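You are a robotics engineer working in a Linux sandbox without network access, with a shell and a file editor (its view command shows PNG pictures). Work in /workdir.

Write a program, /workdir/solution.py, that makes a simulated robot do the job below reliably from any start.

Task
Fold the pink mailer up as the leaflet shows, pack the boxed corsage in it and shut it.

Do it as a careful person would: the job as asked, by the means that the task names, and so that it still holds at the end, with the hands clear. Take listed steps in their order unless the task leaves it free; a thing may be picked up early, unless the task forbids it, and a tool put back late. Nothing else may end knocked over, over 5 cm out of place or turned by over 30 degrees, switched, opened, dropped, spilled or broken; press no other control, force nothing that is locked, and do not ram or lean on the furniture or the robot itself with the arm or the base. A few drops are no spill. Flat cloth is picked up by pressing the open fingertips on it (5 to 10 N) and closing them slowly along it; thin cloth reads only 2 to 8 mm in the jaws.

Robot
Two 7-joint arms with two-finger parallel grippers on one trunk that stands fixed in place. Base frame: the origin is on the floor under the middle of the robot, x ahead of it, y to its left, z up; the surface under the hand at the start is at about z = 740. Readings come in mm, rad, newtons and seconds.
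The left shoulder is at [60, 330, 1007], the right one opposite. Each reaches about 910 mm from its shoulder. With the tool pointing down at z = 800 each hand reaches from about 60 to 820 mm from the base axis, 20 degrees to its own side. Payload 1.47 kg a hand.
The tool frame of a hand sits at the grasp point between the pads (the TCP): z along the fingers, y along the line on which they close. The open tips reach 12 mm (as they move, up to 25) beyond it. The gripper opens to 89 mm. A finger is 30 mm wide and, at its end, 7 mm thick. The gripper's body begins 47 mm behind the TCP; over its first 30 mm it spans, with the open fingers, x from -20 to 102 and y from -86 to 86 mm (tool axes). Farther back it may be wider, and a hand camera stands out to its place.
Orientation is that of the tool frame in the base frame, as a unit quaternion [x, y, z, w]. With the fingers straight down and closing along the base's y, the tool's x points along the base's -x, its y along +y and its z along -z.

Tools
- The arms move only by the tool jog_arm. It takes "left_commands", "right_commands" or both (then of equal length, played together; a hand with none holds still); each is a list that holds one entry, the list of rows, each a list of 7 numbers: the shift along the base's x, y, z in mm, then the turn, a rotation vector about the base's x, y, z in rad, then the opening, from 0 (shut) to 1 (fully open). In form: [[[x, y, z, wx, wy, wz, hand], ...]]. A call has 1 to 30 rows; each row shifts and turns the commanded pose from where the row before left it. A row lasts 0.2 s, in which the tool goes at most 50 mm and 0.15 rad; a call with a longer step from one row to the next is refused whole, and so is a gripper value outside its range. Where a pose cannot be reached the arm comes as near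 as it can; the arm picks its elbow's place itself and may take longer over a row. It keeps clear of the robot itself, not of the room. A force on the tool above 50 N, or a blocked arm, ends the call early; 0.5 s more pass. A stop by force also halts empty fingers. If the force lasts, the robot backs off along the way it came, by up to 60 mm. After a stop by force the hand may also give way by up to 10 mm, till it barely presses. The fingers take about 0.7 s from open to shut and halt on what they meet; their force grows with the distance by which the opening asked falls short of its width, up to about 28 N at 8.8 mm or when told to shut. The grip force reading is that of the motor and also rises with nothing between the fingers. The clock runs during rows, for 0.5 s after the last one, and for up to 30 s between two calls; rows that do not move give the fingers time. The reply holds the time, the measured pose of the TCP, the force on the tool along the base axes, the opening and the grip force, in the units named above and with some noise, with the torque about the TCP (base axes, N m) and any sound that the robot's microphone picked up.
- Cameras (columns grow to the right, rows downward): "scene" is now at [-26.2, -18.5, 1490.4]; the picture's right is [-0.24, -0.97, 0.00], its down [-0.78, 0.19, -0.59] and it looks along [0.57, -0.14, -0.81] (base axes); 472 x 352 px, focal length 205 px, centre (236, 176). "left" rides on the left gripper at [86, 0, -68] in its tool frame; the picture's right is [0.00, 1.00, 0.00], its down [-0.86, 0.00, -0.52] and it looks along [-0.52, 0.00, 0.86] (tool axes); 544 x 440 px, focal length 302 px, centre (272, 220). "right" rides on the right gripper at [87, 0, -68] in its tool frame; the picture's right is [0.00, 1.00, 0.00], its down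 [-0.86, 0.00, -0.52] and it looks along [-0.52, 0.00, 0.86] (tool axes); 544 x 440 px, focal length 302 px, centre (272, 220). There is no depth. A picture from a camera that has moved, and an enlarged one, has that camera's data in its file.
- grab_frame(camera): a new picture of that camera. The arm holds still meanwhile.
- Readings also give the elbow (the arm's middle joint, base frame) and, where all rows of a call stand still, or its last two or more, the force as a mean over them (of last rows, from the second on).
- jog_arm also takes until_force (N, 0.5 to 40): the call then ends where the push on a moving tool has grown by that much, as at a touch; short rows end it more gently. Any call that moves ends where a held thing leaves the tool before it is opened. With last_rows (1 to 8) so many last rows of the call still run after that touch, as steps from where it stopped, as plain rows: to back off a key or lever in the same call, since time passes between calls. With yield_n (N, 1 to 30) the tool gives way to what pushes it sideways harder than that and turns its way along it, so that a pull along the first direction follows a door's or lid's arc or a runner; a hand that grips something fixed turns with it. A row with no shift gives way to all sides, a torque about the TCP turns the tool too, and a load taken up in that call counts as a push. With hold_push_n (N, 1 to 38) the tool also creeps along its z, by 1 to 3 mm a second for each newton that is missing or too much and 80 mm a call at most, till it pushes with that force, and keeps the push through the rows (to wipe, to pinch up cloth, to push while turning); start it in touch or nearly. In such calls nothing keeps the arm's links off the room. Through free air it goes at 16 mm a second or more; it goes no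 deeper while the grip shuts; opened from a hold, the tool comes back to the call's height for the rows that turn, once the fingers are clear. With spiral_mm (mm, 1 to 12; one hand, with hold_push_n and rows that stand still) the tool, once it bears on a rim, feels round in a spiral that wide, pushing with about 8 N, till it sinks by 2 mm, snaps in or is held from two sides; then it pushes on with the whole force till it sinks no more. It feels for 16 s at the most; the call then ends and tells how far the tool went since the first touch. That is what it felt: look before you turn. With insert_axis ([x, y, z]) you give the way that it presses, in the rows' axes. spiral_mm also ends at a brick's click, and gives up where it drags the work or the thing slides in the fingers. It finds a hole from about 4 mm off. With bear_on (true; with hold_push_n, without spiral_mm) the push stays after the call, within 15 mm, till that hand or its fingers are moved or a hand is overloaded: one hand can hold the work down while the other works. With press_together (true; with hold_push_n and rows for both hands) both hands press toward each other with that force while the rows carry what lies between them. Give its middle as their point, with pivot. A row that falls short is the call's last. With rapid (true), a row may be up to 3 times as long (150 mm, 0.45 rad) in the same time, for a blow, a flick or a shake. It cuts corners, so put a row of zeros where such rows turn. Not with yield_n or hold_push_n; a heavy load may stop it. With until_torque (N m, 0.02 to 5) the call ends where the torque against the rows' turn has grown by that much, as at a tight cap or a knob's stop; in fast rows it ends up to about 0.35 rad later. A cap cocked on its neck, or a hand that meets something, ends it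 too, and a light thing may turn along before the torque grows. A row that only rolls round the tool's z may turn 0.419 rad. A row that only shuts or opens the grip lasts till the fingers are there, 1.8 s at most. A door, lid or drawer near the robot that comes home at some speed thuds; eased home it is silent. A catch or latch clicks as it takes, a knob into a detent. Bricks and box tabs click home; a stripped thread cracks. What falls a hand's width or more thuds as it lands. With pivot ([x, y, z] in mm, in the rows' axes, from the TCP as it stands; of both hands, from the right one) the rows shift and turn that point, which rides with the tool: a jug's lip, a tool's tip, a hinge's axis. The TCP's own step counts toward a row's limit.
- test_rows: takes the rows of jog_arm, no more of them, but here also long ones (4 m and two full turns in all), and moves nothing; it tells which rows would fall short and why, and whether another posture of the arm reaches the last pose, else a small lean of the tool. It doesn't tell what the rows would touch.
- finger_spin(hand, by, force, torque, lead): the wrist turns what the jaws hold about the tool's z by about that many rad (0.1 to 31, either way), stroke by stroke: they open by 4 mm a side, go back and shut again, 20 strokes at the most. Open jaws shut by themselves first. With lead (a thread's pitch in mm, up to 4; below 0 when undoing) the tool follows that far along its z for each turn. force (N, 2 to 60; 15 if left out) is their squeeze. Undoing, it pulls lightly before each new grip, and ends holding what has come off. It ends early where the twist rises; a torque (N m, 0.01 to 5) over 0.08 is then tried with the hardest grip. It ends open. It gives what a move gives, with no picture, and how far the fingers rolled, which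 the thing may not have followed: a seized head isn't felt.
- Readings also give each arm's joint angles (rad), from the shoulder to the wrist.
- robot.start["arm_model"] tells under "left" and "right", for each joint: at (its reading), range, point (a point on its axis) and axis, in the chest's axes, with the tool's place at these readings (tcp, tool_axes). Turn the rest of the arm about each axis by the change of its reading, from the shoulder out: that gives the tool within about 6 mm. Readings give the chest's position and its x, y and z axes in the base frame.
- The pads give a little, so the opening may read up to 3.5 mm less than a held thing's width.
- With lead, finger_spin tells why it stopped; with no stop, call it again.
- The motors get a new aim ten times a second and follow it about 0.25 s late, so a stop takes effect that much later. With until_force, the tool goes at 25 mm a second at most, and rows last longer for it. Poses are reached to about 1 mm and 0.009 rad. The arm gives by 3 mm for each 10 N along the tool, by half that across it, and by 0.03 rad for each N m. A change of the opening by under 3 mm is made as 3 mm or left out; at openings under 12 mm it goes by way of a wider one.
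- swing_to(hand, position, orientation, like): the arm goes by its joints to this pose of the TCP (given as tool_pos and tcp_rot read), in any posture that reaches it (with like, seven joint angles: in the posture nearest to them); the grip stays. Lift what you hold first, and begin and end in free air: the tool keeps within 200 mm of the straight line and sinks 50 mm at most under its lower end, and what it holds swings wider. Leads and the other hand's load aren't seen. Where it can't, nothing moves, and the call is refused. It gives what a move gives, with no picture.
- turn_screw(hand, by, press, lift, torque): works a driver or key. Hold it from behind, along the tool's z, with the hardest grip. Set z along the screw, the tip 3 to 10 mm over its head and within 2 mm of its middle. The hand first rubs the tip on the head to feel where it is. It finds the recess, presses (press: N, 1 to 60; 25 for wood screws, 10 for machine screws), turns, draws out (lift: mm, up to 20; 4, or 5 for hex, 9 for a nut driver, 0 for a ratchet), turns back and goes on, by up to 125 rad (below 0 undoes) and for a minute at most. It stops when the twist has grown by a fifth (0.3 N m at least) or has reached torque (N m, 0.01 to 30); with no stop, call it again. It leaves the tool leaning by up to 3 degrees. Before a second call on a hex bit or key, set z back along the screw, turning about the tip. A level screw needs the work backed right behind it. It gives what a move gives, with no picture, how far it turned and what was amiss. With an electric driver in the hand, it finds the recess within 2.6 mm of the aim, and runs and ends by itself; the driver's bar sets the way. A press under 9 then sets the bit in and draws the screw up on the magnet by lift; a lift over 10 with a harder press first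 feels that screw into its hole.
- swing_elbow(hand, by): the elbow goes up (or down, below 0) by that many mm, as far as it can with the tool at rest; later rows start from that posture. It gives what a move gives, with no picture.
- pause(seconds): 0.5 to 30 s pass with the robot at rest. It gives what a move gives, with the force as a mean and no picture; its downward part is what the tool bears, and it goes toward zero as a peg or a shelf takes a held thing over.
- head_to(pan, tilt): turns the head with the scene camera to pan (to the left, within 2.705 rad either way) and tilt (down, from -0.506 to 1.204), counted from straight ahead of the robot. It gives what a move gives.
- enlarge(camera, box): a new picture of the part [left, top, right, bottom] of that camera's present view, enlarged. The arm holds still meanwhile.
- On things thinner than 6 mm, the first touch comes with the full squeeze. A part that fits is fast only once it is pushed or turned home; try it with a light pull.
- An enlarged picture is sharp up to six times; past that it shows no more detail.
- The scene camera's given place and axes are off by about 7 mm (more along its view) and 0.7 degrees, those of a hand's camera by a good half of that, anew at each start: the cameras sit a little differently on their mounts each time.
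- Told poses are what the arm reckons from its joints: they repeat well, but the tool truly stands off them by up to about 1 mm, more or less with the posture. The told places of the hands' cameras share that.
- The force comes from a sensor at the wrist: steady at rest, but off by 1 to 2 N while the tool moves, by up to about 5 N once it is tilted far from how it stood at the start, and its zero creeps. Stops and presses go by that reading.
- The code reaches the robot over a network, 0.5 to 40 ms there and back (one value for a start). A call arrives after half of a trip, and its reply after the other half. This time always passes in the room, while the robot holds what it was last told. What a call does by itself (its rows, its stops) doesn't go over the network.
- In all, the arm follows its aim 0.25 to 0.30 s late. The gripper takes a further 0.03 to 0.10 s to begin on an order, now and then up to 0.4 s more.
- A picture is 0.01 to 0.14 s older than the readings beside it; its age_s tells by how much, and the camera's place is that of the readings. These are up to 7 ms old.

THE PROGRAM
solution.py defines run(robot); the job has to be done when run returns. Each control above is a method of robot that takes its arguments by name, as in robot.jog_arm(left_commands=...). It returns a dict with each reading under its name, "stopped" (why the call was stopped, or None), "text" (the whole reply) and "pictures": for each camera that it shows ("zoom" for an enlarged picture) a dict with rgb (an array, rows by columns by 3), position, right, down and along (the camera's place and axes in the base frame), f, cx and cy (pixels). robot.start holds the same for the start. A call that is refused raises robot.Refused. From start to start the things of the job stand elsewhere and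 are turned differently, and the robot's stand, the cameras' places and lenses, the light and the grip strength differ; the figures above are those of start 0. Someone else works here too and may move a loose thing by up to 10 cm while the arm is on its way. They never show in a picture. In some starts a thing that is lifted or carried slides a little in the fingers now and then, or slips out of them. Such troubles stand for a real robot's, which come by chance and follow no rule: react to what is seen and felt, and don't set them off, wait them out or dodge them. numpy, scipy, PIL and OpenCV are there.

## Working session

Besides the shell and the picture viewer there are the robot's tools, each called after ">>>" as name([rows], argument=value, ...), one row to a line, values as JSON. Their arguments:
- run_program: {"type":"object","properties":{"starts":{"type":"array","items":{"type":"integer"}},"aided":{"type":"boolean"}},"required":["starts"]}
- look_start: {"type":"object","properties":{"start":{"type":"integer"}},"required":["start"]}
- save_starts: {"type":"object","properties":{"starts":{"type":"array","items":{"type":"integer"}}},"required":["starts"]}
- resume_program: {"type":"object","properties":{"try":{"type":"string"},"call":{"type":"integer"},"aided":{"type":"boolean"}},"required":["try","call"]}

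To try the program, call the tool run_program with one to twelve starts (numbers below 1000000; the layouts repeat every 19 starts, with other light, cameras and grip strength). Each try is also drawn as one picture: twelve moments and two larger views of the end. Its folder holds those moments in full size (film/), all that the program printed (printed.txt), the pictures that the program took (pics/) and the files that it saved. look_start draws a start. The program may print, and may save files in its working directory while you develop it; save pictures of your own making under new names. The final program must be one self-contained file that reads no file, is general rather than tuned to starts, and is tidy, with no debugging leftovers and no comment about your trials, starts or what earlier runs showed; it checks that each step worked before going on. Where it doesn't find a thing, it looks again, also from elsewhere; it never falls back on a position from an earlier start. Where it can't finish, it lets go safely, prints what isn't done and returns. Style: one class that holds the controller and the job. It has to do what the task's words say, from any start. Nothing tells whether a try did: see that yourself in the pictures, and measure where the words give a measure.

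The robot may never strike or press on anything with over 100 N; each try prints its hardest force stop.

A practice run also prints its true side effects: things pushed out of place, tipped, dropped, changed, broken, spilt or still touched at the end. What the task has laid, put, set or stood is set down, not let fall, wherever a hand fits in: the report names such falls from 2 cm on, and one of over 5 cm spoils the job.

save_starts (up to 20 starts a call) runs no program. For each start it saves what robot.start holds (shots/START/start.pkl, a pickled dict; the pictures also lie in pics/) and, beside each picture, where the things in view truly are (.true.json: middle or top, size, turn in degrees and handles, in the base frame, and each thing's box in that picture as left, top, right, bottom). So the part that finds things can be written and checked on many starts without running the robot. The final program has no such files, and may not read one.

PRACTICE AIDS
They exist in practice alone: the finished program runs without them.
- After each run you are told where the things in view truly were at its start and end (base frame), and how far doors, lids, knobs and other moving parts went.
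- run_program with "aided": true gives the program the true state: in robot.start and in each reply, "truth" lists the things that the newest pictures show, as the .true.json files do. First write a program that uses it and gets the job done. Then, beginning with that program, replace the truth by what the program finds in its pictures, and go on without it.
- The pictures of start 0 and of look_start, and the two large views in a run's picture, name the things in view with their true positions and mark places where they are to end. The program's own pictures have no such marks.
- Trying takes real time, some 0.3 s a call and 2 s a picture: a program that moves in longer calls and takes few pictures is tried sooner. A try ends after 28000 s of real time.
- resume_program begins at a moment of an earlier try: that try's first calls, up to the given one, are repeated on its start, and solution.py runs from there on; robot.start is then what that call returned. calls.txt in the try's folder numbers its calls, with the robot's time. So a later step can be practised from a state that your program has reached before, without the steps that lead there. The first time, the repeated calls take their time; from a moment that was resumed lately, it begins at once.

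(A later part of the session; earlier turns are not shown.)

>>> run_program(starts=[380,385,387,396])

```text
start 380: the program ran to its end; ended at 535 s after 335 calls; force stops 0; side effects: none; picture: runs/087_start380/film.png
truly, at the start (base frame, mm): pink mailer middle [456.0, -21.0, 741.0], turned -121.0 degrees; boxed corsage middle [683.0, -283.0, 757.0], turned 43.0 degrees; pink mailer inside top [460.0, -23.0, 743.0], turned -121.0 degrees; pink mailer left front ear middle [442.0, 121.0, 741.0], turned to -0.0 degrees (shut 90.0, open 0.0); pink mailer right lid wing middle [551.0, -198.0, 741.0], turned to 0.0 degrees (shut 90.0, open 0.0); pink mailer front wall middle [382.0, 22.0, 741.0], turned to 0.0 degrees (shut 90.0, open 0.0); pink mailer right back ear middle [471.0, -163.0, 741.0], turned to 0.0 degrees (shut 90.0, open 0.0); pink mailer right inner wall middle [361.0, -183.0, 741.0], turned to 0.0 degrees (shut 90.0, open 0.0); pink mailer right wall top middle [377.0, -155.0, 741.0], turned to 0.0 degrees (shut 90.0, open 0.0); pink mailer left outer wall middle [519.0, 85.0, 741.0], turned to -0.0 degrees (shut 90.0, open 0.0); pink mailer left wall top middle [536.0, 113.0, 741.0], turned to 0.0 degrees (shut 90.0, open 0.0); pink mailer right outer wall middle [394.0, -127.0, 741.0], turned to -0.0 degrees (shut 90.0, open 0.0); pink mailer left inner wall middle [552.0, 141.0, 741.0], turned to 0.0 degrees (shut 90.0, open 0.0); pink mailer right front ear middle [325.0, -77.0, 741.0], turned to -0.0 degrees (shut 90.0, open 0.0); pink mailer left back ear middle [588.0, 35.0, 741.0], turned to 0.0 degrees (shut 90.0, open 0.0); pink mailer lid middle [603.0, -108.0, 741.0], turned to -0.0 degrees (shut 90.0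, open 0.0)
truly, at the end (base frame, mm): pink mailer left wall top middle [424.0, 230.0, 801.0], turned to 88.6 degrees (shut 90.0, open 0.0); pink mailer left outer wall middle [424.0, 234.0, 771.0], turned to 89.5 degrees (shut 90.0, open 0.0); pink mailer left inner wall middle [424.0, 226.0, 772.0], turned to 90.7 degrees (shut 90.0, open 0.0); pink mailer left lid wing middle [425.0, 222.0, 777.0], turned to 89.8 degrees (shut 90.0, open 0.0); pink mailer lid middle [423.0, 140.0, 798.0], turned to 91.2 degrees (shut 90.0, open 0.0); pink mailer back wall middle [478.0, 139.0, 771.0], turned to 91.1 degrees (shut 90.0, open 0.0); pink mailer tuck flap middle [369.0, 141.0, 770.0], turned to 88.3 degrees (shut 90.0, open 0.0); pink mailer front wall middle [366.0, 141.0, 771.0], turned to 89.3 degrees (shut 90.0, open 0.0); pink mailer right wall top middle [421.0, 50.0, 801.0], turned to 86.2 degrees (shut 90.0, open 0.0); pink mailer right outer wall middle [421.0, 47.0, 771.0], turned to 89.5 degrees (shut 90.0, open 0.0); pink mailer right lid wing middle [421.0, 58.0, 777.0], turned to 89.1 degrees (shut 90.0, open 0.0); pink mailer right inner wall middle [421.0, 54.0, 772.0], turned to 93.0 degrees (shut 90.0, open 0.0); pink mailer right front ear middle [389.0, 51.0, 770.0], turned to 89.5 degrees (shut 90.0, open 0.0)
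truly, parts that move: pink mailer left front ear turns from 90 (shut) to 0 (open) degrees: -0 at the start, -12.2 to 158 on the way, 89.6 at the end; pink mailer right lid wing turns from 90 (shut) to 0 (open) degrees: 0 at the start, -3.5 to 153.7 on the way, 89.1 at the end; pink mailer front wall turns from 90 (shut) to 0 (open) degrees: 0 at the start, 0 to 140.7 on the way, 89.3 at the end; pink mailer right back ear turns from 90 (shut) to 0 (open) degrees: 0 at the start, -1.1 to 156.7 on the way, 89.5 at the end; pink mailer right inner wall turns from 90 (shut) to 0 (open) degrees: 0 at the start, 0 to 130.5 on the way, 93 at the end; pink mailer right wall top turns from 90 (shut) to 0 (open) degrees: 0 at the start, 0 to 94.9 on the way, 86.2 at the end; pink mailer left outer wall turns from 90 (shut) to 0 (open) degrees: -0 at the start, -2.3 to 90.5 on the way, 89.5 at the end; pink mailer left wall top turns from 90 (shut) to 0 (open) degrees: 0 at the start, -0.4 to 94.9 on the way, 88.6 at the end

start 385: the program ran to its end; ended at 543 s after 330 calls; force stops 1, the hardest at 50 N; side effects: none; picture: runs/087_start385/film.png
truly, at the start (base frame, mm): pink mailer middle [427.0, 211.0, 741.0], turned -71.0 degrees; boxed corsage middle [498.0, -137.0, 757.0], turned -13.0 degrees; pink mailer inside top [430.0, 212.0, 743.0], turned -71.0 degrees; pink mailer left outer wall middle [386.0, 327.0, 741.0], turned to -0.0 degrees (shut 90.0, open 0.0); pink mailer left back ear middle [469.0, 347.0, 741.0], turned to 0.0 degrees (shut 90.0, open 0.0); pink mailer left wall top middle [375.0, 358.0, 741.0], turned to 0.0 degrees (shut 90.0, open 0.0); pink mailer left inner wall middle [365.0, 389.0, 741.0], turned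 to 0.0 degrees (shut 90.0, open 0.0); pink mailer left front ear middle [309.0, 292.0, 741.0], turned to -0.0 degrees (shut 90.0, open 0.0); pink mailer back wall middle [508.0, 239.0, 741.0], turned to -0.0 degrees (shut 90.0, open 0.0); pink mailer left lid wing middle [554.0, 365.0, 741.0], turned to 0.0 degrees (shut 90.0, open 0.0); pink mailer front wall middle [346.0, 183.0, 741.0], turned to 0.0 degrees (shut 90.0, open 0.0); pink mailer lid middle [588.0, 267.0, 741.0], turned to -0.0 degrees (shut 90.0, open 0.0); pink mailer right front ear middle [384.0, 75.0, 741.0], turned to -0.0 degrees (shut 90.0, open 0.0); pink mailer right inner wall middle [488.0, 33.0, 741.0], turned to 0.0 degrees (shut 90.0, open 0.0); pink mailer right back ear middle [544.0, 131.0, 741.0], turned to 0.0 degrees (shut 90.0, open 0.0); pink mailer right wall top middle [478.0, 64.0, 741.0], turned to 0.0 degrees (shut 90.0, open 0.0)
truly, at the end (base frame, mm): pink mailer middle [419.0, 142.0, 741.0], turned -90.0 degrees; pink mailer left wall top middle [419.0, 232.0, 801.0], turned to 89.2 degrees (shut 90.0, open 0.0); pink mailer left outer wall middle [419.0, 235.0, 771.0], turned to 89.5 degrees (shut 90.0, open 0.0); pink mailer left inner wall middle [419.0, 228.0, 772.0], turned to 90.1 degrees (shut 90.0, open 0.0); pink mailer left lid wing middle [420.0, 223.0, 777.0], turned to 91.9 degrees (shut 90.0, open 0.0); pink mailer lid middle [420.0, 142.0, 798.0], turned to 91.5 degrees (shut 90.0, open 0.0); pink mailer back wall middle [475.0, 142.0, 771.0], turned to 90.9 degrees (shut 90.0, open 0.0); pink mailer tuck flap middle [365.0, 142.0, 770.0], turned to 88.1 degrees (shut 90.0, open 0.0); pink mailer front wall middle [362.0, 142.0, 771.0], turned to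 89.4 degrees (shut 90.0, open 0.0); pink mailer right wall top middle [419.0, 51.0, 801.0], turned to 87.4 degrees (shut 90.0, open 0.0); pink mailer right outer wall middle [419.0, 48.0, 771.0], turned to 89.5 degrees (shut 90.0, open 0.0); pink mailer right lid wing middle [420.0, 60.0, 777.0], turned to 90.3 degrees (shut 90.0, open 0.0); pink mailer right inner wall middle [419.0, 55.0, 772.0], turned to 91.9 degrees (shut 90.0, open 0.0); pink mailer right front ear middle [387.0, 51.0, 770.0], turned to 89.5 degrees (shut 90.0, open 0.0)
truly, parts that move: pink mailer left outer wall turns from 90 (shut) to 0 (open) degrees: -0 at the start, -1.4 to 90.5 on the way, 89.5 at the end; pink mailer left back ear turns from 90 (shut) to 0 (open) degrees: 0 at the start, -3.2 to 158.1 on the way, 89.5 at the end; pink mailer left wall top turns from 90 (shut) to 0 (open) degrees: 0 at the start, 0 to 94.8 on the way, 89.2 at the end; pink mailer left inner wall turns from 90 (shut) to 0 (open) degrees: 0 at the start, 0 to 131.6 on the way, 90.1 at the end; pink mailer left front ear turns from 90 (shut) to 0 (open) degrees: -0 at the start, -10.4 to 157.4 on the way, 89.6 at the end; pink mailer back wall turns from 90 (shut) to 0 (open) degrees: -0 at the start, -0 to 136.8 on the way, 90.9 at the end; pink mailer left lid wing turns from 90 (shut) to 0 (open) degrees: 0 at the start, -0.3 to 157.8 on the way, 91.9 at the end; pink mailer front wall turns from 90 (shut) to 0 (open) degrees: 0 at the start, 0 to 139.8 on the way, 89.4 at the end

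start 387: the program ran to its end; ended at 539 s after 336 calls; force stops 2, the hardest at 50 N; side effects: none; picture: runs/087_start387/film.png
truly, at the start (base frame, mm): pink mailer middle [315.0, 138.0, 741.0], turned -87.0 degrees; boxed corsage middle [470.0, -75.0, 757.0], turned -123.0 degrees; pink mailer inside top [319.0, 138.0, 743.0], turned -87.0 degrees; pink mailer left back ear middle [394.0, 257.0, 741.0], turned to 0.0 degrees (shut 90.0, open 0.0); pink mailer left lid wing middle [481.0, 250.0, 741.0], turned to 0.0 degrees (shut 90.0, open 0.0); pink mailer left outer wall middle [309.0, 261.0, 741.0], turned to -0.0 degrees (shut 90.0, open 0.0); pink mailer back wall middle [401.0, 142.0, 741.0], turned to -0.0 degrees (shut 90.0, open 0.0); pink mailer left wall top middle [307.0, 294.0, 741.0], turned to 0.0 degrees (shut 90.0, open 0.0); pink mailer left inner wall middle [306.0, 326.0, 741.0], turned to 0.0 degrees (shut 90.0, open 0.0); pink mailer lid middle [485.0, 146.0, 741.0], turned to -0.0 degrees (shut 90.0, open 0.0); pink mailer right back ear middle [404.0, 27.0, 741.0], turned to 0.0 degrees (shut 90.0, open 0.0); pink mailer right wall top middle [322.0, -17.0, 741.0], turned to 0.0 degrees (shut 90.0, open 0.0); pink mailer right inner wall middle [323.0, -50.0, 741.0], turned to 0.0 degrees (shut 90.0, open 0.0); pink mailer right outer wall middle [320.0, 15.0, 741.0], turned to -0.0 degrees (shut 90.0, open 0.0); pink mailer left front ear middle [225.0, 249.0, 741.0], turned to -0.0 degrees (shut 90.0, open 0.0); pink mailer right lid wing middle [490.0, 43.0, 741.0], turned to 0.0 degrees (shut 90.0, open 0.0)
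truly, at the end (base frame, mm): pink mailer left wall top middle [421.0, 226.0, 801.0], turned to 89.1 degrees (shut 90.0, open 0.0); pink mailer left outer wall middle [421.0, 229.0, 771.0], turned to 89.5 degrees (shut 90.0, open 0.0); pink mailer left inner wall middle [421.0, 222.0, 772.0], turned to 90.2 degrees (shut 90.0, open 0.0); pink mailer left lid wing middle [422.0, 218.0, 777.0], turned to 89.5 degrees (shut 90.0, open 0.0); pink mailer lid middle [422.0, 135.0, 798.0], turned to 91.5 degrees (shut 90.0, open 0.0); pink mailer back wall middle [477.0, 135.0, 771.0], turned to 90.9 degrees (shut 90.0, open 0.0); pink mailer tuck flap middle [367.0, 136.0, 770.0], turned to 88.1 degrees (shut 90.0, open 0.0); pink mailer front wall middle [364.0, 136.0, 771.0], turned to 89.4 degrees (shut 90.0, open 0.0); pink mailer right wall top middle [421.0, 45.0, 801.0], turned to 86.1 degrees (shut 90.0, open 0.0); pink mailer right outer wall middle [421.0, 42.0, 771.0], turned to 89.5 degrees (shut 90.0, open 0.0); pink mailer right lid wing middle [421.0, 53.0, 777.0], turned to 89.1 degrees (shut 90.0, open 0.0); pink mailer right inner wall middle [421.0, 49.0, 772.0], turned to 93.2 degrees (shut 90.0, open 0.0); pink mailer right front ear middle [389.0, 45.0, 770.0], turned to 89.5 degrees (shut 90.0, open 0.0); mailer leaflet middle [738.0, 122.0, 873.0], turned -104.0 degrees
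truly, parts that move: pink mailer left back ear turns from 90 (shut) to 0 (open) degrees: 0 at the start, -3.4 to 158.8 on the way, 89.5 at the end; pink mailer left lid wing turns from 90 (shut) to 0 (open) degrees: 0 at the start, -0.5 to 153.4 on the way, 89.5 at the end; pink mailer left outer wall turns from 90 (shut) to 0 (open) degrees: -0 at the start, -1.4 to 90.5 on the way, 89.5 at the end; pink mailer back wall turns from 90 (shut) to 0 (open) degrees: -0 at the start, -0 to 137 on the way, 90.9 at the end; pink mailer left wall top turns from 90 (shut) to 0 (open) degrees: 0 at the start, -0.1 to 95 on the way, 89.1 at the end; pink mailer left inner wall turns from 90 (shut) to 0 (open) degrees: 0 at the start, 0 to 133.8 on the way, 90.2 at the end; pink mailer lid turns from 90 (shut) to 0 (open) degrees: -0 at the start, -53.8 to 91.5 on the way, 91.5 at the end; pink mailer right back ear turns from 90 (shut) to 0 (open) degrees: 0 at the start, -1.1 to 157.1 on the way, 89.5 at the end

start 396: the program ran to its end; ended at 523 s after 321 calls; force stops 0; side effects: none; picture: runs/087_start396/film.png
truly, at the start (base frame, mm): pink mailer middle [471.0, 84.0, 741.0], turned -101.0 degrees; boxed corsage middle [611.0, -300.0, 757.0], turned -19.0 degrees; pink mailer inside top [475.0, 84.0, 743.0], turned -101.0 degrees; pink mailer left wall top middle [502.0, 237.0, 741.0], turned to 0.0 degrees (shut 90.0, open 0.0); pink mailer left outer wall middle [495.0, 205.0, 741.0], turned to -0.0 degrees (shut 90.0, open 0.0); pink mailer left inner wall middle [508.0, 269.0, 741.0], turned to 0.0 degrees (shut 90.0, open 0.0); pink mailer left front ear middle [411.0, 214.0, 741.0], turned to -0.0 degrees (shut 90.0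, open 0.0); pink mailer left back ear middle [577.0, 180.0, 741.0], turned to 0.0 degrees (shut 90.0, open 0.0); pink mailer front wall middle [387.0, 101.0, 741.0], turned to 0.0 degrees (shut 90.0, open 0.0); pink mailer back wall middle [556.0, 67.0, 741.0], turned to -0.0 degrees (shut 90.0, open 0.0); pink mailer left lid wing middle [659.0, 152.0, 741.0], turned to 0.0 degrees (shut 90.0, open 0.0); pink mailer right inner wall middle [434.0, -100.0, 741.0], turned to 0.0 degrees (shut 90.0, open 0.0); pink mailer right wall top middle [441.0, -69.0, 741.0], turned to 0.0 degrees (shut 90.0, open 0.0); pink mailer lid middle [638.0, 51.0, 741.0], turned to -0.0 degrees (shut 90.0, open 0.0); pink mailer right outer wall middle [447.0, -36.0, 741.0], turned to -0.0 degrees (shut 90.0, open 0.0); pink mailer right front ear middle [366.0, -12.0, 741.0], turned to -0.0 degrees (shut 90.0, open 0.0)
truly, at the end (base frame, mm): pink mailer left wall top middle [420.0, 231.0, 801.0], turned to 89.1 degrees (shut 90.0, open 0.0); pink mailer left outer wall middle [420.0, 235.0, 771.0], turned to 89.5 degrees (shut 90.0, open 0.0); pink mailer left inner wall middle [420.0, 228.0, 772.0], turned to 90.2 degrees (shut 90.0, open 0.0); pink mailer left lid wing middle [420.0, 223.0, 777.0], turned to 90.1 degrees (shut 90.0, open 0.0); pink mailer lid middle [420.0, 141.0, 798.0], turned to 91.3 degrees (shut 90.0, open 0.0); pink mailer back wall middle [476.0, 141.0, 771.0], turned to 91.1 degrees (shut 90.0, open 0.0); pink mailer tuck flap middle [366.0, 141.0, 770.0], turned to 88.3 degrees (shut 90.0, open 0.0); pink mailer front wall middle [363.0, 141.0, 771.0], turned to 89.3 degrees (shut 90.0, open 0.0); pink mailer right wall top middle [420.0, 51.0, 801.0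], turned to 87.8 degrees (shut 90.0, open 0.0); pink mailer right outer wall middle [420.0, 48.0, 771.0], turned to 89.5 degrees (shut 90.0, open 0.0); pink mailer right lid wing middle [421.0, 59.0, 777.0], turned to 89.8 degrees (shut 90.0, open 0.0); pink mailer right inner wall middle [420.0, 55.0, 772.0], turned to 91.5 degrees (shut 90.0, open 0.0); mailer leaflet middle [828.0, -73.0, 873.0], turned -98.0 degrees
truly, parts that move: pink mailer left wall top turns from 90 (shut) to 0 (open) degrees: 0 at the start, 0 to 94.9 on the way, 89.1 at the end; pink mailer left outer wall turns from 90 (shut) to 0 (open) degrees: -0 at the start, -1.8 to 90.5 on the way, 89.5 at the end; pink mailer left inner wall turns from 90 (shut) to 0 (open) degrees: 0 at the start, 0 to 132 on the way, 90.2 at the end; pink mailer left front ear turns from 90 (shut) to 0 (open) degrees: -0 at the start, -9.3 to 156.3 on the way, 89.7 at the end; pink mailer left back ear turns from 90 (shut) to 0 (open) degrees: 0 at the start, -3.5 to 158.6 on the way, 89.7 at the end; pink mailer front wall turns from 90 (shut) to 0 (open) degrees: 0 at the start, 0 to 139.3 on the way, 89.3 at the end; pink mailer back wall turns from 90 (shut) to 0 (open) degrees: -0 at the start, -0 to 137 on the way, 91.1 at the end; pink mailer left lid wing turns from 90 (shut) to 0 (open) degrees: 0 at the start, -0.3 to 154.2 on the way, 90.1 at the end
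```

```bash
cd /workdir && ls runs | tail -12 && for s in 380 385 387 396; do echo "== $s"; ls runs/087_start$s; cat runs/087_start$s/printed.txt; done
```

```text
084_start194
084_start196
084_start198
085_start196
086_start199
086_start202
086_start203
086_start205
087_start380
087_start385
087_start387
087_start396
== 380
calls.txt
film
film.png
pics
printed.txt
solution.py
== 385
calls.txt
film
film.png
pics
printed.txt
solution.py
== 387
calls.txt
film
film.png
pics
printed.txt
solution.py
== 396
calls.txt
film
film.png
pics
printed.txt
solution.py
```

```bash
cd /workdir && cat fin.sh && wc -l solution.py job.py && sed -n 1,330p solution.py
```

```text
#!/bin/bash
grep -v -E '^\s*self\.(note|fine|seen|spotted)\(' job.py > solution.py; python3 -m py_compile solution.py
  1306 solution.py
  1338 job.py
  2644 total
"""Folds a card mailer from its flat blank with two arms, packs the boxed corsage in it and shuts it.

Lengths are in millimetres and angles in degrees. The mailer's frame stands on the table under the middle
of the mailer's base: u runs toward the lid, v to the left and z up.
"""
import re

import cv2
import numpy as np
from scipy.linalg import block_diag
from scipy.spatial.distance import cdist
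from scipy.spatial.transform import Rotation

LEFT, RIGHT = 1, -1
NAME = {LEFT: 'left', RIGHT: 'right'}
DOWN = np.diag([-1.0, 1.0, -1.0])
FULL = 89.0
TABLE = 740.0
ELBOW_ROOM = {LEFT: 700.0, RIGHT: 325.0}
ELBOW_IN = {LEFT: 390.0, RIGHT: 280.0}

CAMERAS = ['scene', 'left', 'right']
MOUNT_SLACK = np.repeat([[6, 0.7], [3.5, 0.4], [3.5, 0.4]], 3, 1)
VIEW_SLACK = np.repeat([[0.4, 0.027], [0.8, 0.15], [0.8, 0.15]], 3, 1)

CARD = 3.0
HALF_U, HALF_V = 56.5, 93.2
WALL = 59.0
EAR_V = 89.9
LID, TUCK, WING_V = 109.5, 53.0, 82.0
CORSAGE = (94.0, 54.0, 34.0)
SQUARE = 85.0


def vec(*x):
    return np.array(x, float)


def rot(axis, degrees):
    return Rotation.from_euler(axis, degrees, degrees=True).as_matrix()


def cos(degrees):
    return np.cos(np.radians(degrees))


def sin(degrees):
    return np.sin(np.radians(degrees))


def polar(degrees, radius, height=1.5):
    return radius * cos(degrees), height + radius * sin(degrees)


def hand(side, lean=0.0, yaw=0.0, pitch=0.0, swing=0.0):
    """Tool axes in the mailer's frame: fingers down, turned by yaw, then the wrist leant out to
    its own side, pitched toward the robot and swung round the vertical toward the robot."""
    return rot('z', side * swing) @ rot('y', -pitch) @ rot('x', -side * lean) @ rot('z', side * yaw) @ DOWN


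def on_lid(angle, along, v=0.0, inward=0.0):
    """A point in the frame of the lid, which stands this many degrees forward of upright."""
    return vec(HALF_U + 0.5, v, WALL + 1.5) + rot('y', -angle) @ vec(-inward, 0, along)


def on_tuck(angle, fold, along, v=0.0, inward=0.0):
    return on_lid(angle, LID, v) + rot('y', -angle - fold) @ vec(-inward, 0, along)


def reach(width):
    """How far the fingertips stand beyond the TCP at this opening."""
    return np.sqrt(55.0 ** 2 - (width / 2 - 9) ** 2) - 30


def grid(span, step):
    """Level shifts on a square grid."""
    return np.mgrid[-span:span + step / 2:step, -span:span + step / 2:step, :1].reshape(3, -1).T


def sample(image, pixels):
    spots = np.float32(pixels - 0.5).reshape(-1, pixels.shape[-2], 2)
    return cv2.remap(image, spots, None, cv2.INTER_LINEAR).reshape(pixels.shape[:-1] + image.shape[2:])


def arc(u, v, radius, first, last):
    return [(u + radius * cos(angle), v + radius * sin(angle)) for angle in np.linspace(first, last, 5)]


def across(*corners):
    """The corners of a panel that is symmetric about the mailer's middle line, from those of its left half."""
    return [(corners[0][0], -corners[0][1]), *corners, *[(u, -v) for u, v in corners[:0:-1]]]


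def along(*corners):
    return [(u, v) for v, u in across(*[corner[::-1] for corner in corners])]


def cut_pattern():
    """Each panel's parent and its corners in the flat blank; the first two are the ends of its crease."""
    ear = [(113.7, EAR_V), (59.8, EAR_V), (60.8, 143), (97.8, 143), (112.3, 118)]
    panels = {'base': (None, across((-HALF_U, HALF_V), (HALF_U, HALF_V))),
              'front wall': ('base', across((-HALF_U, EAR_V), (-115.5, EAR_V), (-115.5, 11), (-106, 4.5))),
              'back wall': ('base', across((HALF_U, EAR_V), (115.5, EAR_V))),
              'lid': ('back wall', across((115.5, WING_V), (225, WING_V))),
              'tuck flap': ('lid', across((225, 78), *arc(258, 58, 20, 90, 0)))}
    for side, name in NAME.items():
        half = {'front ear': ('front wall', [(-u, v) for u, v in ear]),
                'back ear': ('back wall', ear),
                'outer wall': ('base', along((58, HALF_V), (58, 152.4))),
                'wall top': (name + ' outer wall', along((54.5, 152.4), (54.5, 159.1))),
                'inner wall': (name + ' wall top', along((54.5, 159.1), (51, 216.5))),
                'lid wing': ('lid', [(118.5, WING_V), (218.5, WING_V), (201.5, 132.5), (165, 132.5), (141, 118), (126, 104), (119.5, 90)])}
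        panels.update({f'{name} {part}': (parent, [(u, side * v) for u, v in corners]) for part, (parent, corners) in half.items()})
    return panels


def outline_points(panels, spacing=5.0):
    """Points along every panel's border: panel number, place and outward direction. Where the card is cut they lie on both
    of its faces, at a crease in its middle. Also gives a map of the blank with the panels' numbers, two cells to the millimetre."""
    numbers, found = np.full((1200, 1200), 255, np.uint8), []
    for number, (_, corners) in enumerate(panels.values()):
        corners = np.array(corners)
        cv2.fillPoly(numbers, [np.int32(corners[:, ::-1] * 2 + 600)], number)
        turn = np.sign(cv2.contourArea(np.float32(corners), True))
        for start, end in zip(corners, np.roll(corners, -1, 0)):
            length = np.linalg.norm(end - start)
            count, (du, dv) = max(1, int(length / spacing)), (end - start) / length
            found += [(number, *start + (end - start) * (k + 0.5) / count, 0, turn * dv, -turn * du, 0) for k in range(count)]
    found = np.array(found)
    cut = numbers[tuple(np.int32((found[:, 1:3] + 1.2 * found[:, 4:6]) * 2 + 600).T)] == 255
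    face = np.eye(7)[3] * CARD / 2
    found = np.vstack([found[~cut], found[cut] + face, found[cut] - face])
    return found[:, 0].astype(int), found[:, 1:4], found[:, 4:], numbers


PANELS = cut_pattern()
HINGES = list(PANELS)[1:]
PANEL_OF, BORDER, OUTWARD, PANEL_MAP = outline_points(PANELS)

ROSE = np.array([(0, 0, 20)] + [(12 * cos(angle), 12 * sin(angle), 15) for angle in range(0, 360, 60)])
LEAVES = np.array([(end * a, end * b, 6) for a, b in ((33.5, 15.5), (5.5, 17), (-23, 16)) for end in (1, -1)])
BESIDE_ROSE = np.array([(end * a, b, z) for a, b, z in ((29, 0, 14), (39, 17, 4), (39, -17, 4)) for end in (1, -1)])
PAD_RIM = np.array([(a, side * 24, 4, 0, side, 0) for a in range(-40, 41, 10) for side in (1, -1)]
                   + [(end * 44, b, 4, end, 0, 0) for b in (-20, -13, 13, 20) for end in (1, -1)])


class MailerJob:
    def __init__(self, robot):
        self.robot = robot
        self.reading = robot.start
        self.aim, self.width, self.strain, self.holds = {}, {}, {}, {}
        for side in NAME:
            self.aim[side] = self.measured(side)
            self.width[side] = float(self.reading[NAME[side] + '_opening'])
        self.origin, self.axes = vec(420, 80, TABLE), np.eye(3)
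        self.fold = dict.fromkeys(HINGES, 0.0)
        self.clicks = self.overloads = 0
        self.scene = None
        self.mounts, self.knowledge = np.zeros((3, 6)), np.diag(MOUNT_SLACK.ravel() ** -2.0)

    # ------------------------------------------------------------------ motion

    def call(self, tool, **arguments):
        reply = getattr(self.robot, tool)(**arguments)
        self.clicks += reply['text'].count('click')
        if 'left_tool_pos' in reply:
            self.reading = reply
        return reply

    def measured(self, side):
        name = NAME[side]
        return vec(*self.reading[name + '_tool_pos']), Rotation.from_quat(self.reading[name + '_tcp_rot']).as_matrix()

    def force(self, side):
        return self.axes.T @ vec(*self.reading[NAME[side] + '_contact_force'])

    @property
    def heading(self):
        return np.degrees(np.arctan2(self.axes[1, 0], self.axes[0, 0]))

    def world(self, point):
        return self.origin + np.asarray(point, float) @ self.axes.T

    def local(self, point):
        return (np.asarray(point, float) - self.origin) @ self.axes

    def tip(self, side):
        position, axes = self.measured(side)
        return self.local(position + axes[:, 2] * reach(self.reading[NAME[side] + '_opening']))

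    def at(self, point, axes, width=0.0, toward=None):
        """The way point that puts the middle between the fingertips on a point of the mailer's frame,
        or, with toward, the inner edge of the fingertip that lies in that direction."""
        offset = vec(0, 0, reach(width))
        if toward is not None:
            offset[1] = width / 2 * np.sign(axes[:, 1] @ toward)
        return self.world(point - axes @ offset), self.axes @ axes, width

    @staticmethod
    def divide(start, way, step, turn):
        """Way points so close together that each is one row."""
        (position, axes), points = start, []
        for goal, goal_axes, width in way:
            spin = Rotation.from_matrix(goal_axes @ axes.T).as_rotvec()
            count = max(1, int(np.ceil(max(np.linalg.norm(goal - position) / step, np.linalg.norm(spin) / turn))))
            points += [(position + (goal - position) * part, Rotation.from_rotvec(spin * part).as_matrix() @ axes, width)
                       for part in np.arange(1, count + 1) / count]
            position, axes = goal, goal_axes
        return points

    def rows(self, side, points):
        rows = []
        for position, axes, width in points:
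            spin = Rotation.from_matrix(axes @ self.aim[side][1].T).as_rotvec()
            rows.append([*map(float, position - self.aim[side][0]), *map(float, spin), float(np.clip(width / FULL, 0, 1))])
            self.aim[side], self.width[side] = (position, axes), width
        return rows

    def move(self, ways, step=45.0, turn=0.145, **options):
        """Plays lists of way points (position, axes, opening), one list for each hand that moves.
        Gives the reason if the hands were stopped by what they met."""
        while True:
            ways = {side: self.divide(self.aim[side], way, step, turn) for side, way in ways.items()}
            count = max(map(len, ways.values()))
            ways = {side: way + way[-1:] * (count - len(way)) for side, way in ways.items()}
            commands = {NAME[side] + '_commands': [self.rows(side, way[:30])] for side, way in ways.items()}
            stopped, done = self.call('jog_arm', **commands, **options)['stopped'], 30
            for side in ways:
                if stopped or options or np.linalg.norm(self.measured(side)[0] - self.aim[side][0]) > 8 + np.linalg.norm(self.force(side)):
                    self.settle(side)
            if stopped:
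                where = re.search(r'row (\d+) \((\w+) hand', stopped)
                if 'limit' in stopped:
                    self.renew_holds()
                if not where or where[2] in map(NAME.get, ways) and 'left the tool' not in stopped:
                    return stopped
                done = int(where[1])
            if done >= count:
                return None
            ways = {side: way[done:] for side, way in ways.items()}

    def go(self, side, *way, **options):
        return self.move({side: list(way)}, **options)

    def here(self, side, shift=(0, 0, 0), width=None):
        position, axes = self.aim[side]
        return position + self.axes @ vec(*shift), axes, self.width[side] if width is None else width

    def settle(self, side):
        self.aim[side] = self.measured(side)

    def wait(self, seconds):
        self.call('pause', seconds=seconds)

    # ------------------------------------------------------------------ arm postures

    def chain(self, side, joints):
        """Tool position, tool axes, joint places and joint axes for many postures at once."""
        model = self.robot.start['arm_model'][NAME[side]]
        points = np.array(model['point']) + self.robot.start['chest position']
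        turn, shift = np.broadcast_to(np.eye(3), (len(joints), 3, 3)), np.zeros((len(joints), 3))
        places, axes = [], []
        for point, axis, angle in zip(points, np.array(model['axis']), (joints - model['at']).T):
            places.append(turn @ point + shift)
            axes.append(turn @ axis)
            turn = turn @ Rotation.from_rotvec(np.outer(angle, axis)).as_matrix()
            shift = places[-1] - turn @ point
        tool = turn @ (np.array(model['tcp']) + self.robot.start['chest position']) + shift
        return tool, turn @ np.array(model['tool_axes']).T, np.stack(places, 1), np.stack(axes, 1)

    def approach(self, side, joints, position, axes, elbow_y=None):
        """One least-motion step of many postures toward a tool pose; also gives the error and the joint places."""
        tool, tool_axes, places, joint_axes = self.chain(side, joints)
        jacobian = np.concatenate([np.cross(joint_axes, tool[:, None] - places) / 1000, joint_axes], 2)
        error = np.hstack([(position - tool) / 1000, Rotation.from_matrix(axes @ tool_axes.transpose(0, 2, 1)).as_rotvec()])
        if elbow_y is not None:
            lever = np.cross(joint_axes, places[:, 3:4] - places)[:, :, 1:2] / 1000
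            lever[:, 3:] = 0
            jacobian = np.concatenate([jacobian, lever], 2)
            error = np.hstack([error, (elbow_y - places[:, 3, 1])[:, None] / 1000])
        square = jacobian.transpose(0, 2, 1) @ jacobian + 1e-4 * np.eye(error.shape[1])
        step = (jacobian @ np.linalg.solve(square, error[:, :, None]))[:, :, 0]
        step /= np.maximum(1, np.abs(step).max(1, keepdims=True) / 0.6)
        return joints + step, np.linalg.norm(error, axis=1), places

    def cramp(self, side, joints, places):
        """How near postures are to a joint's end, the other arm or the room beside the shoulder; 1 is too near."""
        limits = np.array(self.robot.start['arm_model'][NAME[side]]['range'])
        room = np.degrees(np.minimum(joints - limits[:, 0], limits[:, 1] - joints))
        room[:, 3] = np.minimum(room[:, 3] + 8, np.degrees(joints[:, 3]) - 20)
        outside = side * places[:, 3:5, 1].T - np.array([[ELBOW_ROOM[side]], [ELBOW_ROOM[side] + 25]])
        return np.maximum.reduce([(30 - room.min(1)) / 20, (outside.max(0) + 50) / 50, (ELBOW_IN[side] - side * places[:, 3, 1]) / 200])

    def strain_of(self, side, joints, start, way):
        """The worst cramp or haste of the joints that each posture leads to along a way."""
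        worst = np.zeros(len(joints))
        for position, axes, _ in self.divide(start, way, 45.0, 0.145):
            before = joints
            for _ in range(2):
                joints, _, places = self.approach(side, joints, position, axes)
            worst = np.maximum.reduce([worst, self.cramp(side, joints, places), np.abs(joints - before).max(1) / 0.36])
        return worst

    def postures(self, side, position, axes):
        """Postures all round the elbow's circle that put the tool in this pose."""
        seeds = np.radians([[q1, q2, q3, 130, q5, q6, 0] for q1, q2, q3 in ((35, -5, 0), (-30, 20, 60), (90, 20, -60), (90, -30, -90))
                            for q5, q6 in ((-30, 55), (80, 50), (-90, 50), (-90, -50))])
        elbows = side * np.arange(100, min(ELBOW_ROOM[side], 600), 27)
        joints = np.tile(seeds, (len(elbows), 1))
        for _ in range(30):
            joints, error, _ = self.approach(side, joints, position, axes, np.repeat(elbows, len(seeds)))
        joints = (joints[error < 0.003] + np.pi) % (2 * np.pi) - np.pi
        return joints[np.unique(joints.round(1), axis=0, return_index=True)[1]]

    def enter(self, side, way):
        """Goes to the first point of a way through free air, in a posture that can follow the rest."""
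        now = vec(*self.reading[NAME[side] + '_joint angles'])
        staying = self.strain_of(side, now[None], self.aim[side], way)[0]
        joints = self.postures(side, *way[0][:2]) if staying > 0.75 else []
        if len(joints):
            strain = self.strain_of(side, joints, way[0][:2], way)
            detour = np.zeros(len(joints))
            room = max(ELBOW_ROOM[side], *side * self.chain(side, now[None])[2][0, 3:5, 1])
            for part in np.linspace(0.1, 0.9, 9):
                tool, _, places, _ = self.chain(side, now + (joints - now) * part)
                astray = tool - (1 - part) * self.aim[side][0] - part * way[0][0]
                detour = np.maximum.reduce([detour, (np.linalg.norm(astray, axis=1) - 50) / 100, (-astray[:, 2] - 15) / 30,
                                            (side * places[:, 3:5, 1].T - room).max(0) / 20])
            cost = np.maximum(strain, 0.5) + 0.02 * np.abs(joints - now).sum(1) + 0.3 * (joints[:, 5] < 0) + detour
            for best in np.argsort(cost)[:min(4, sum(cost < staying))]:
```

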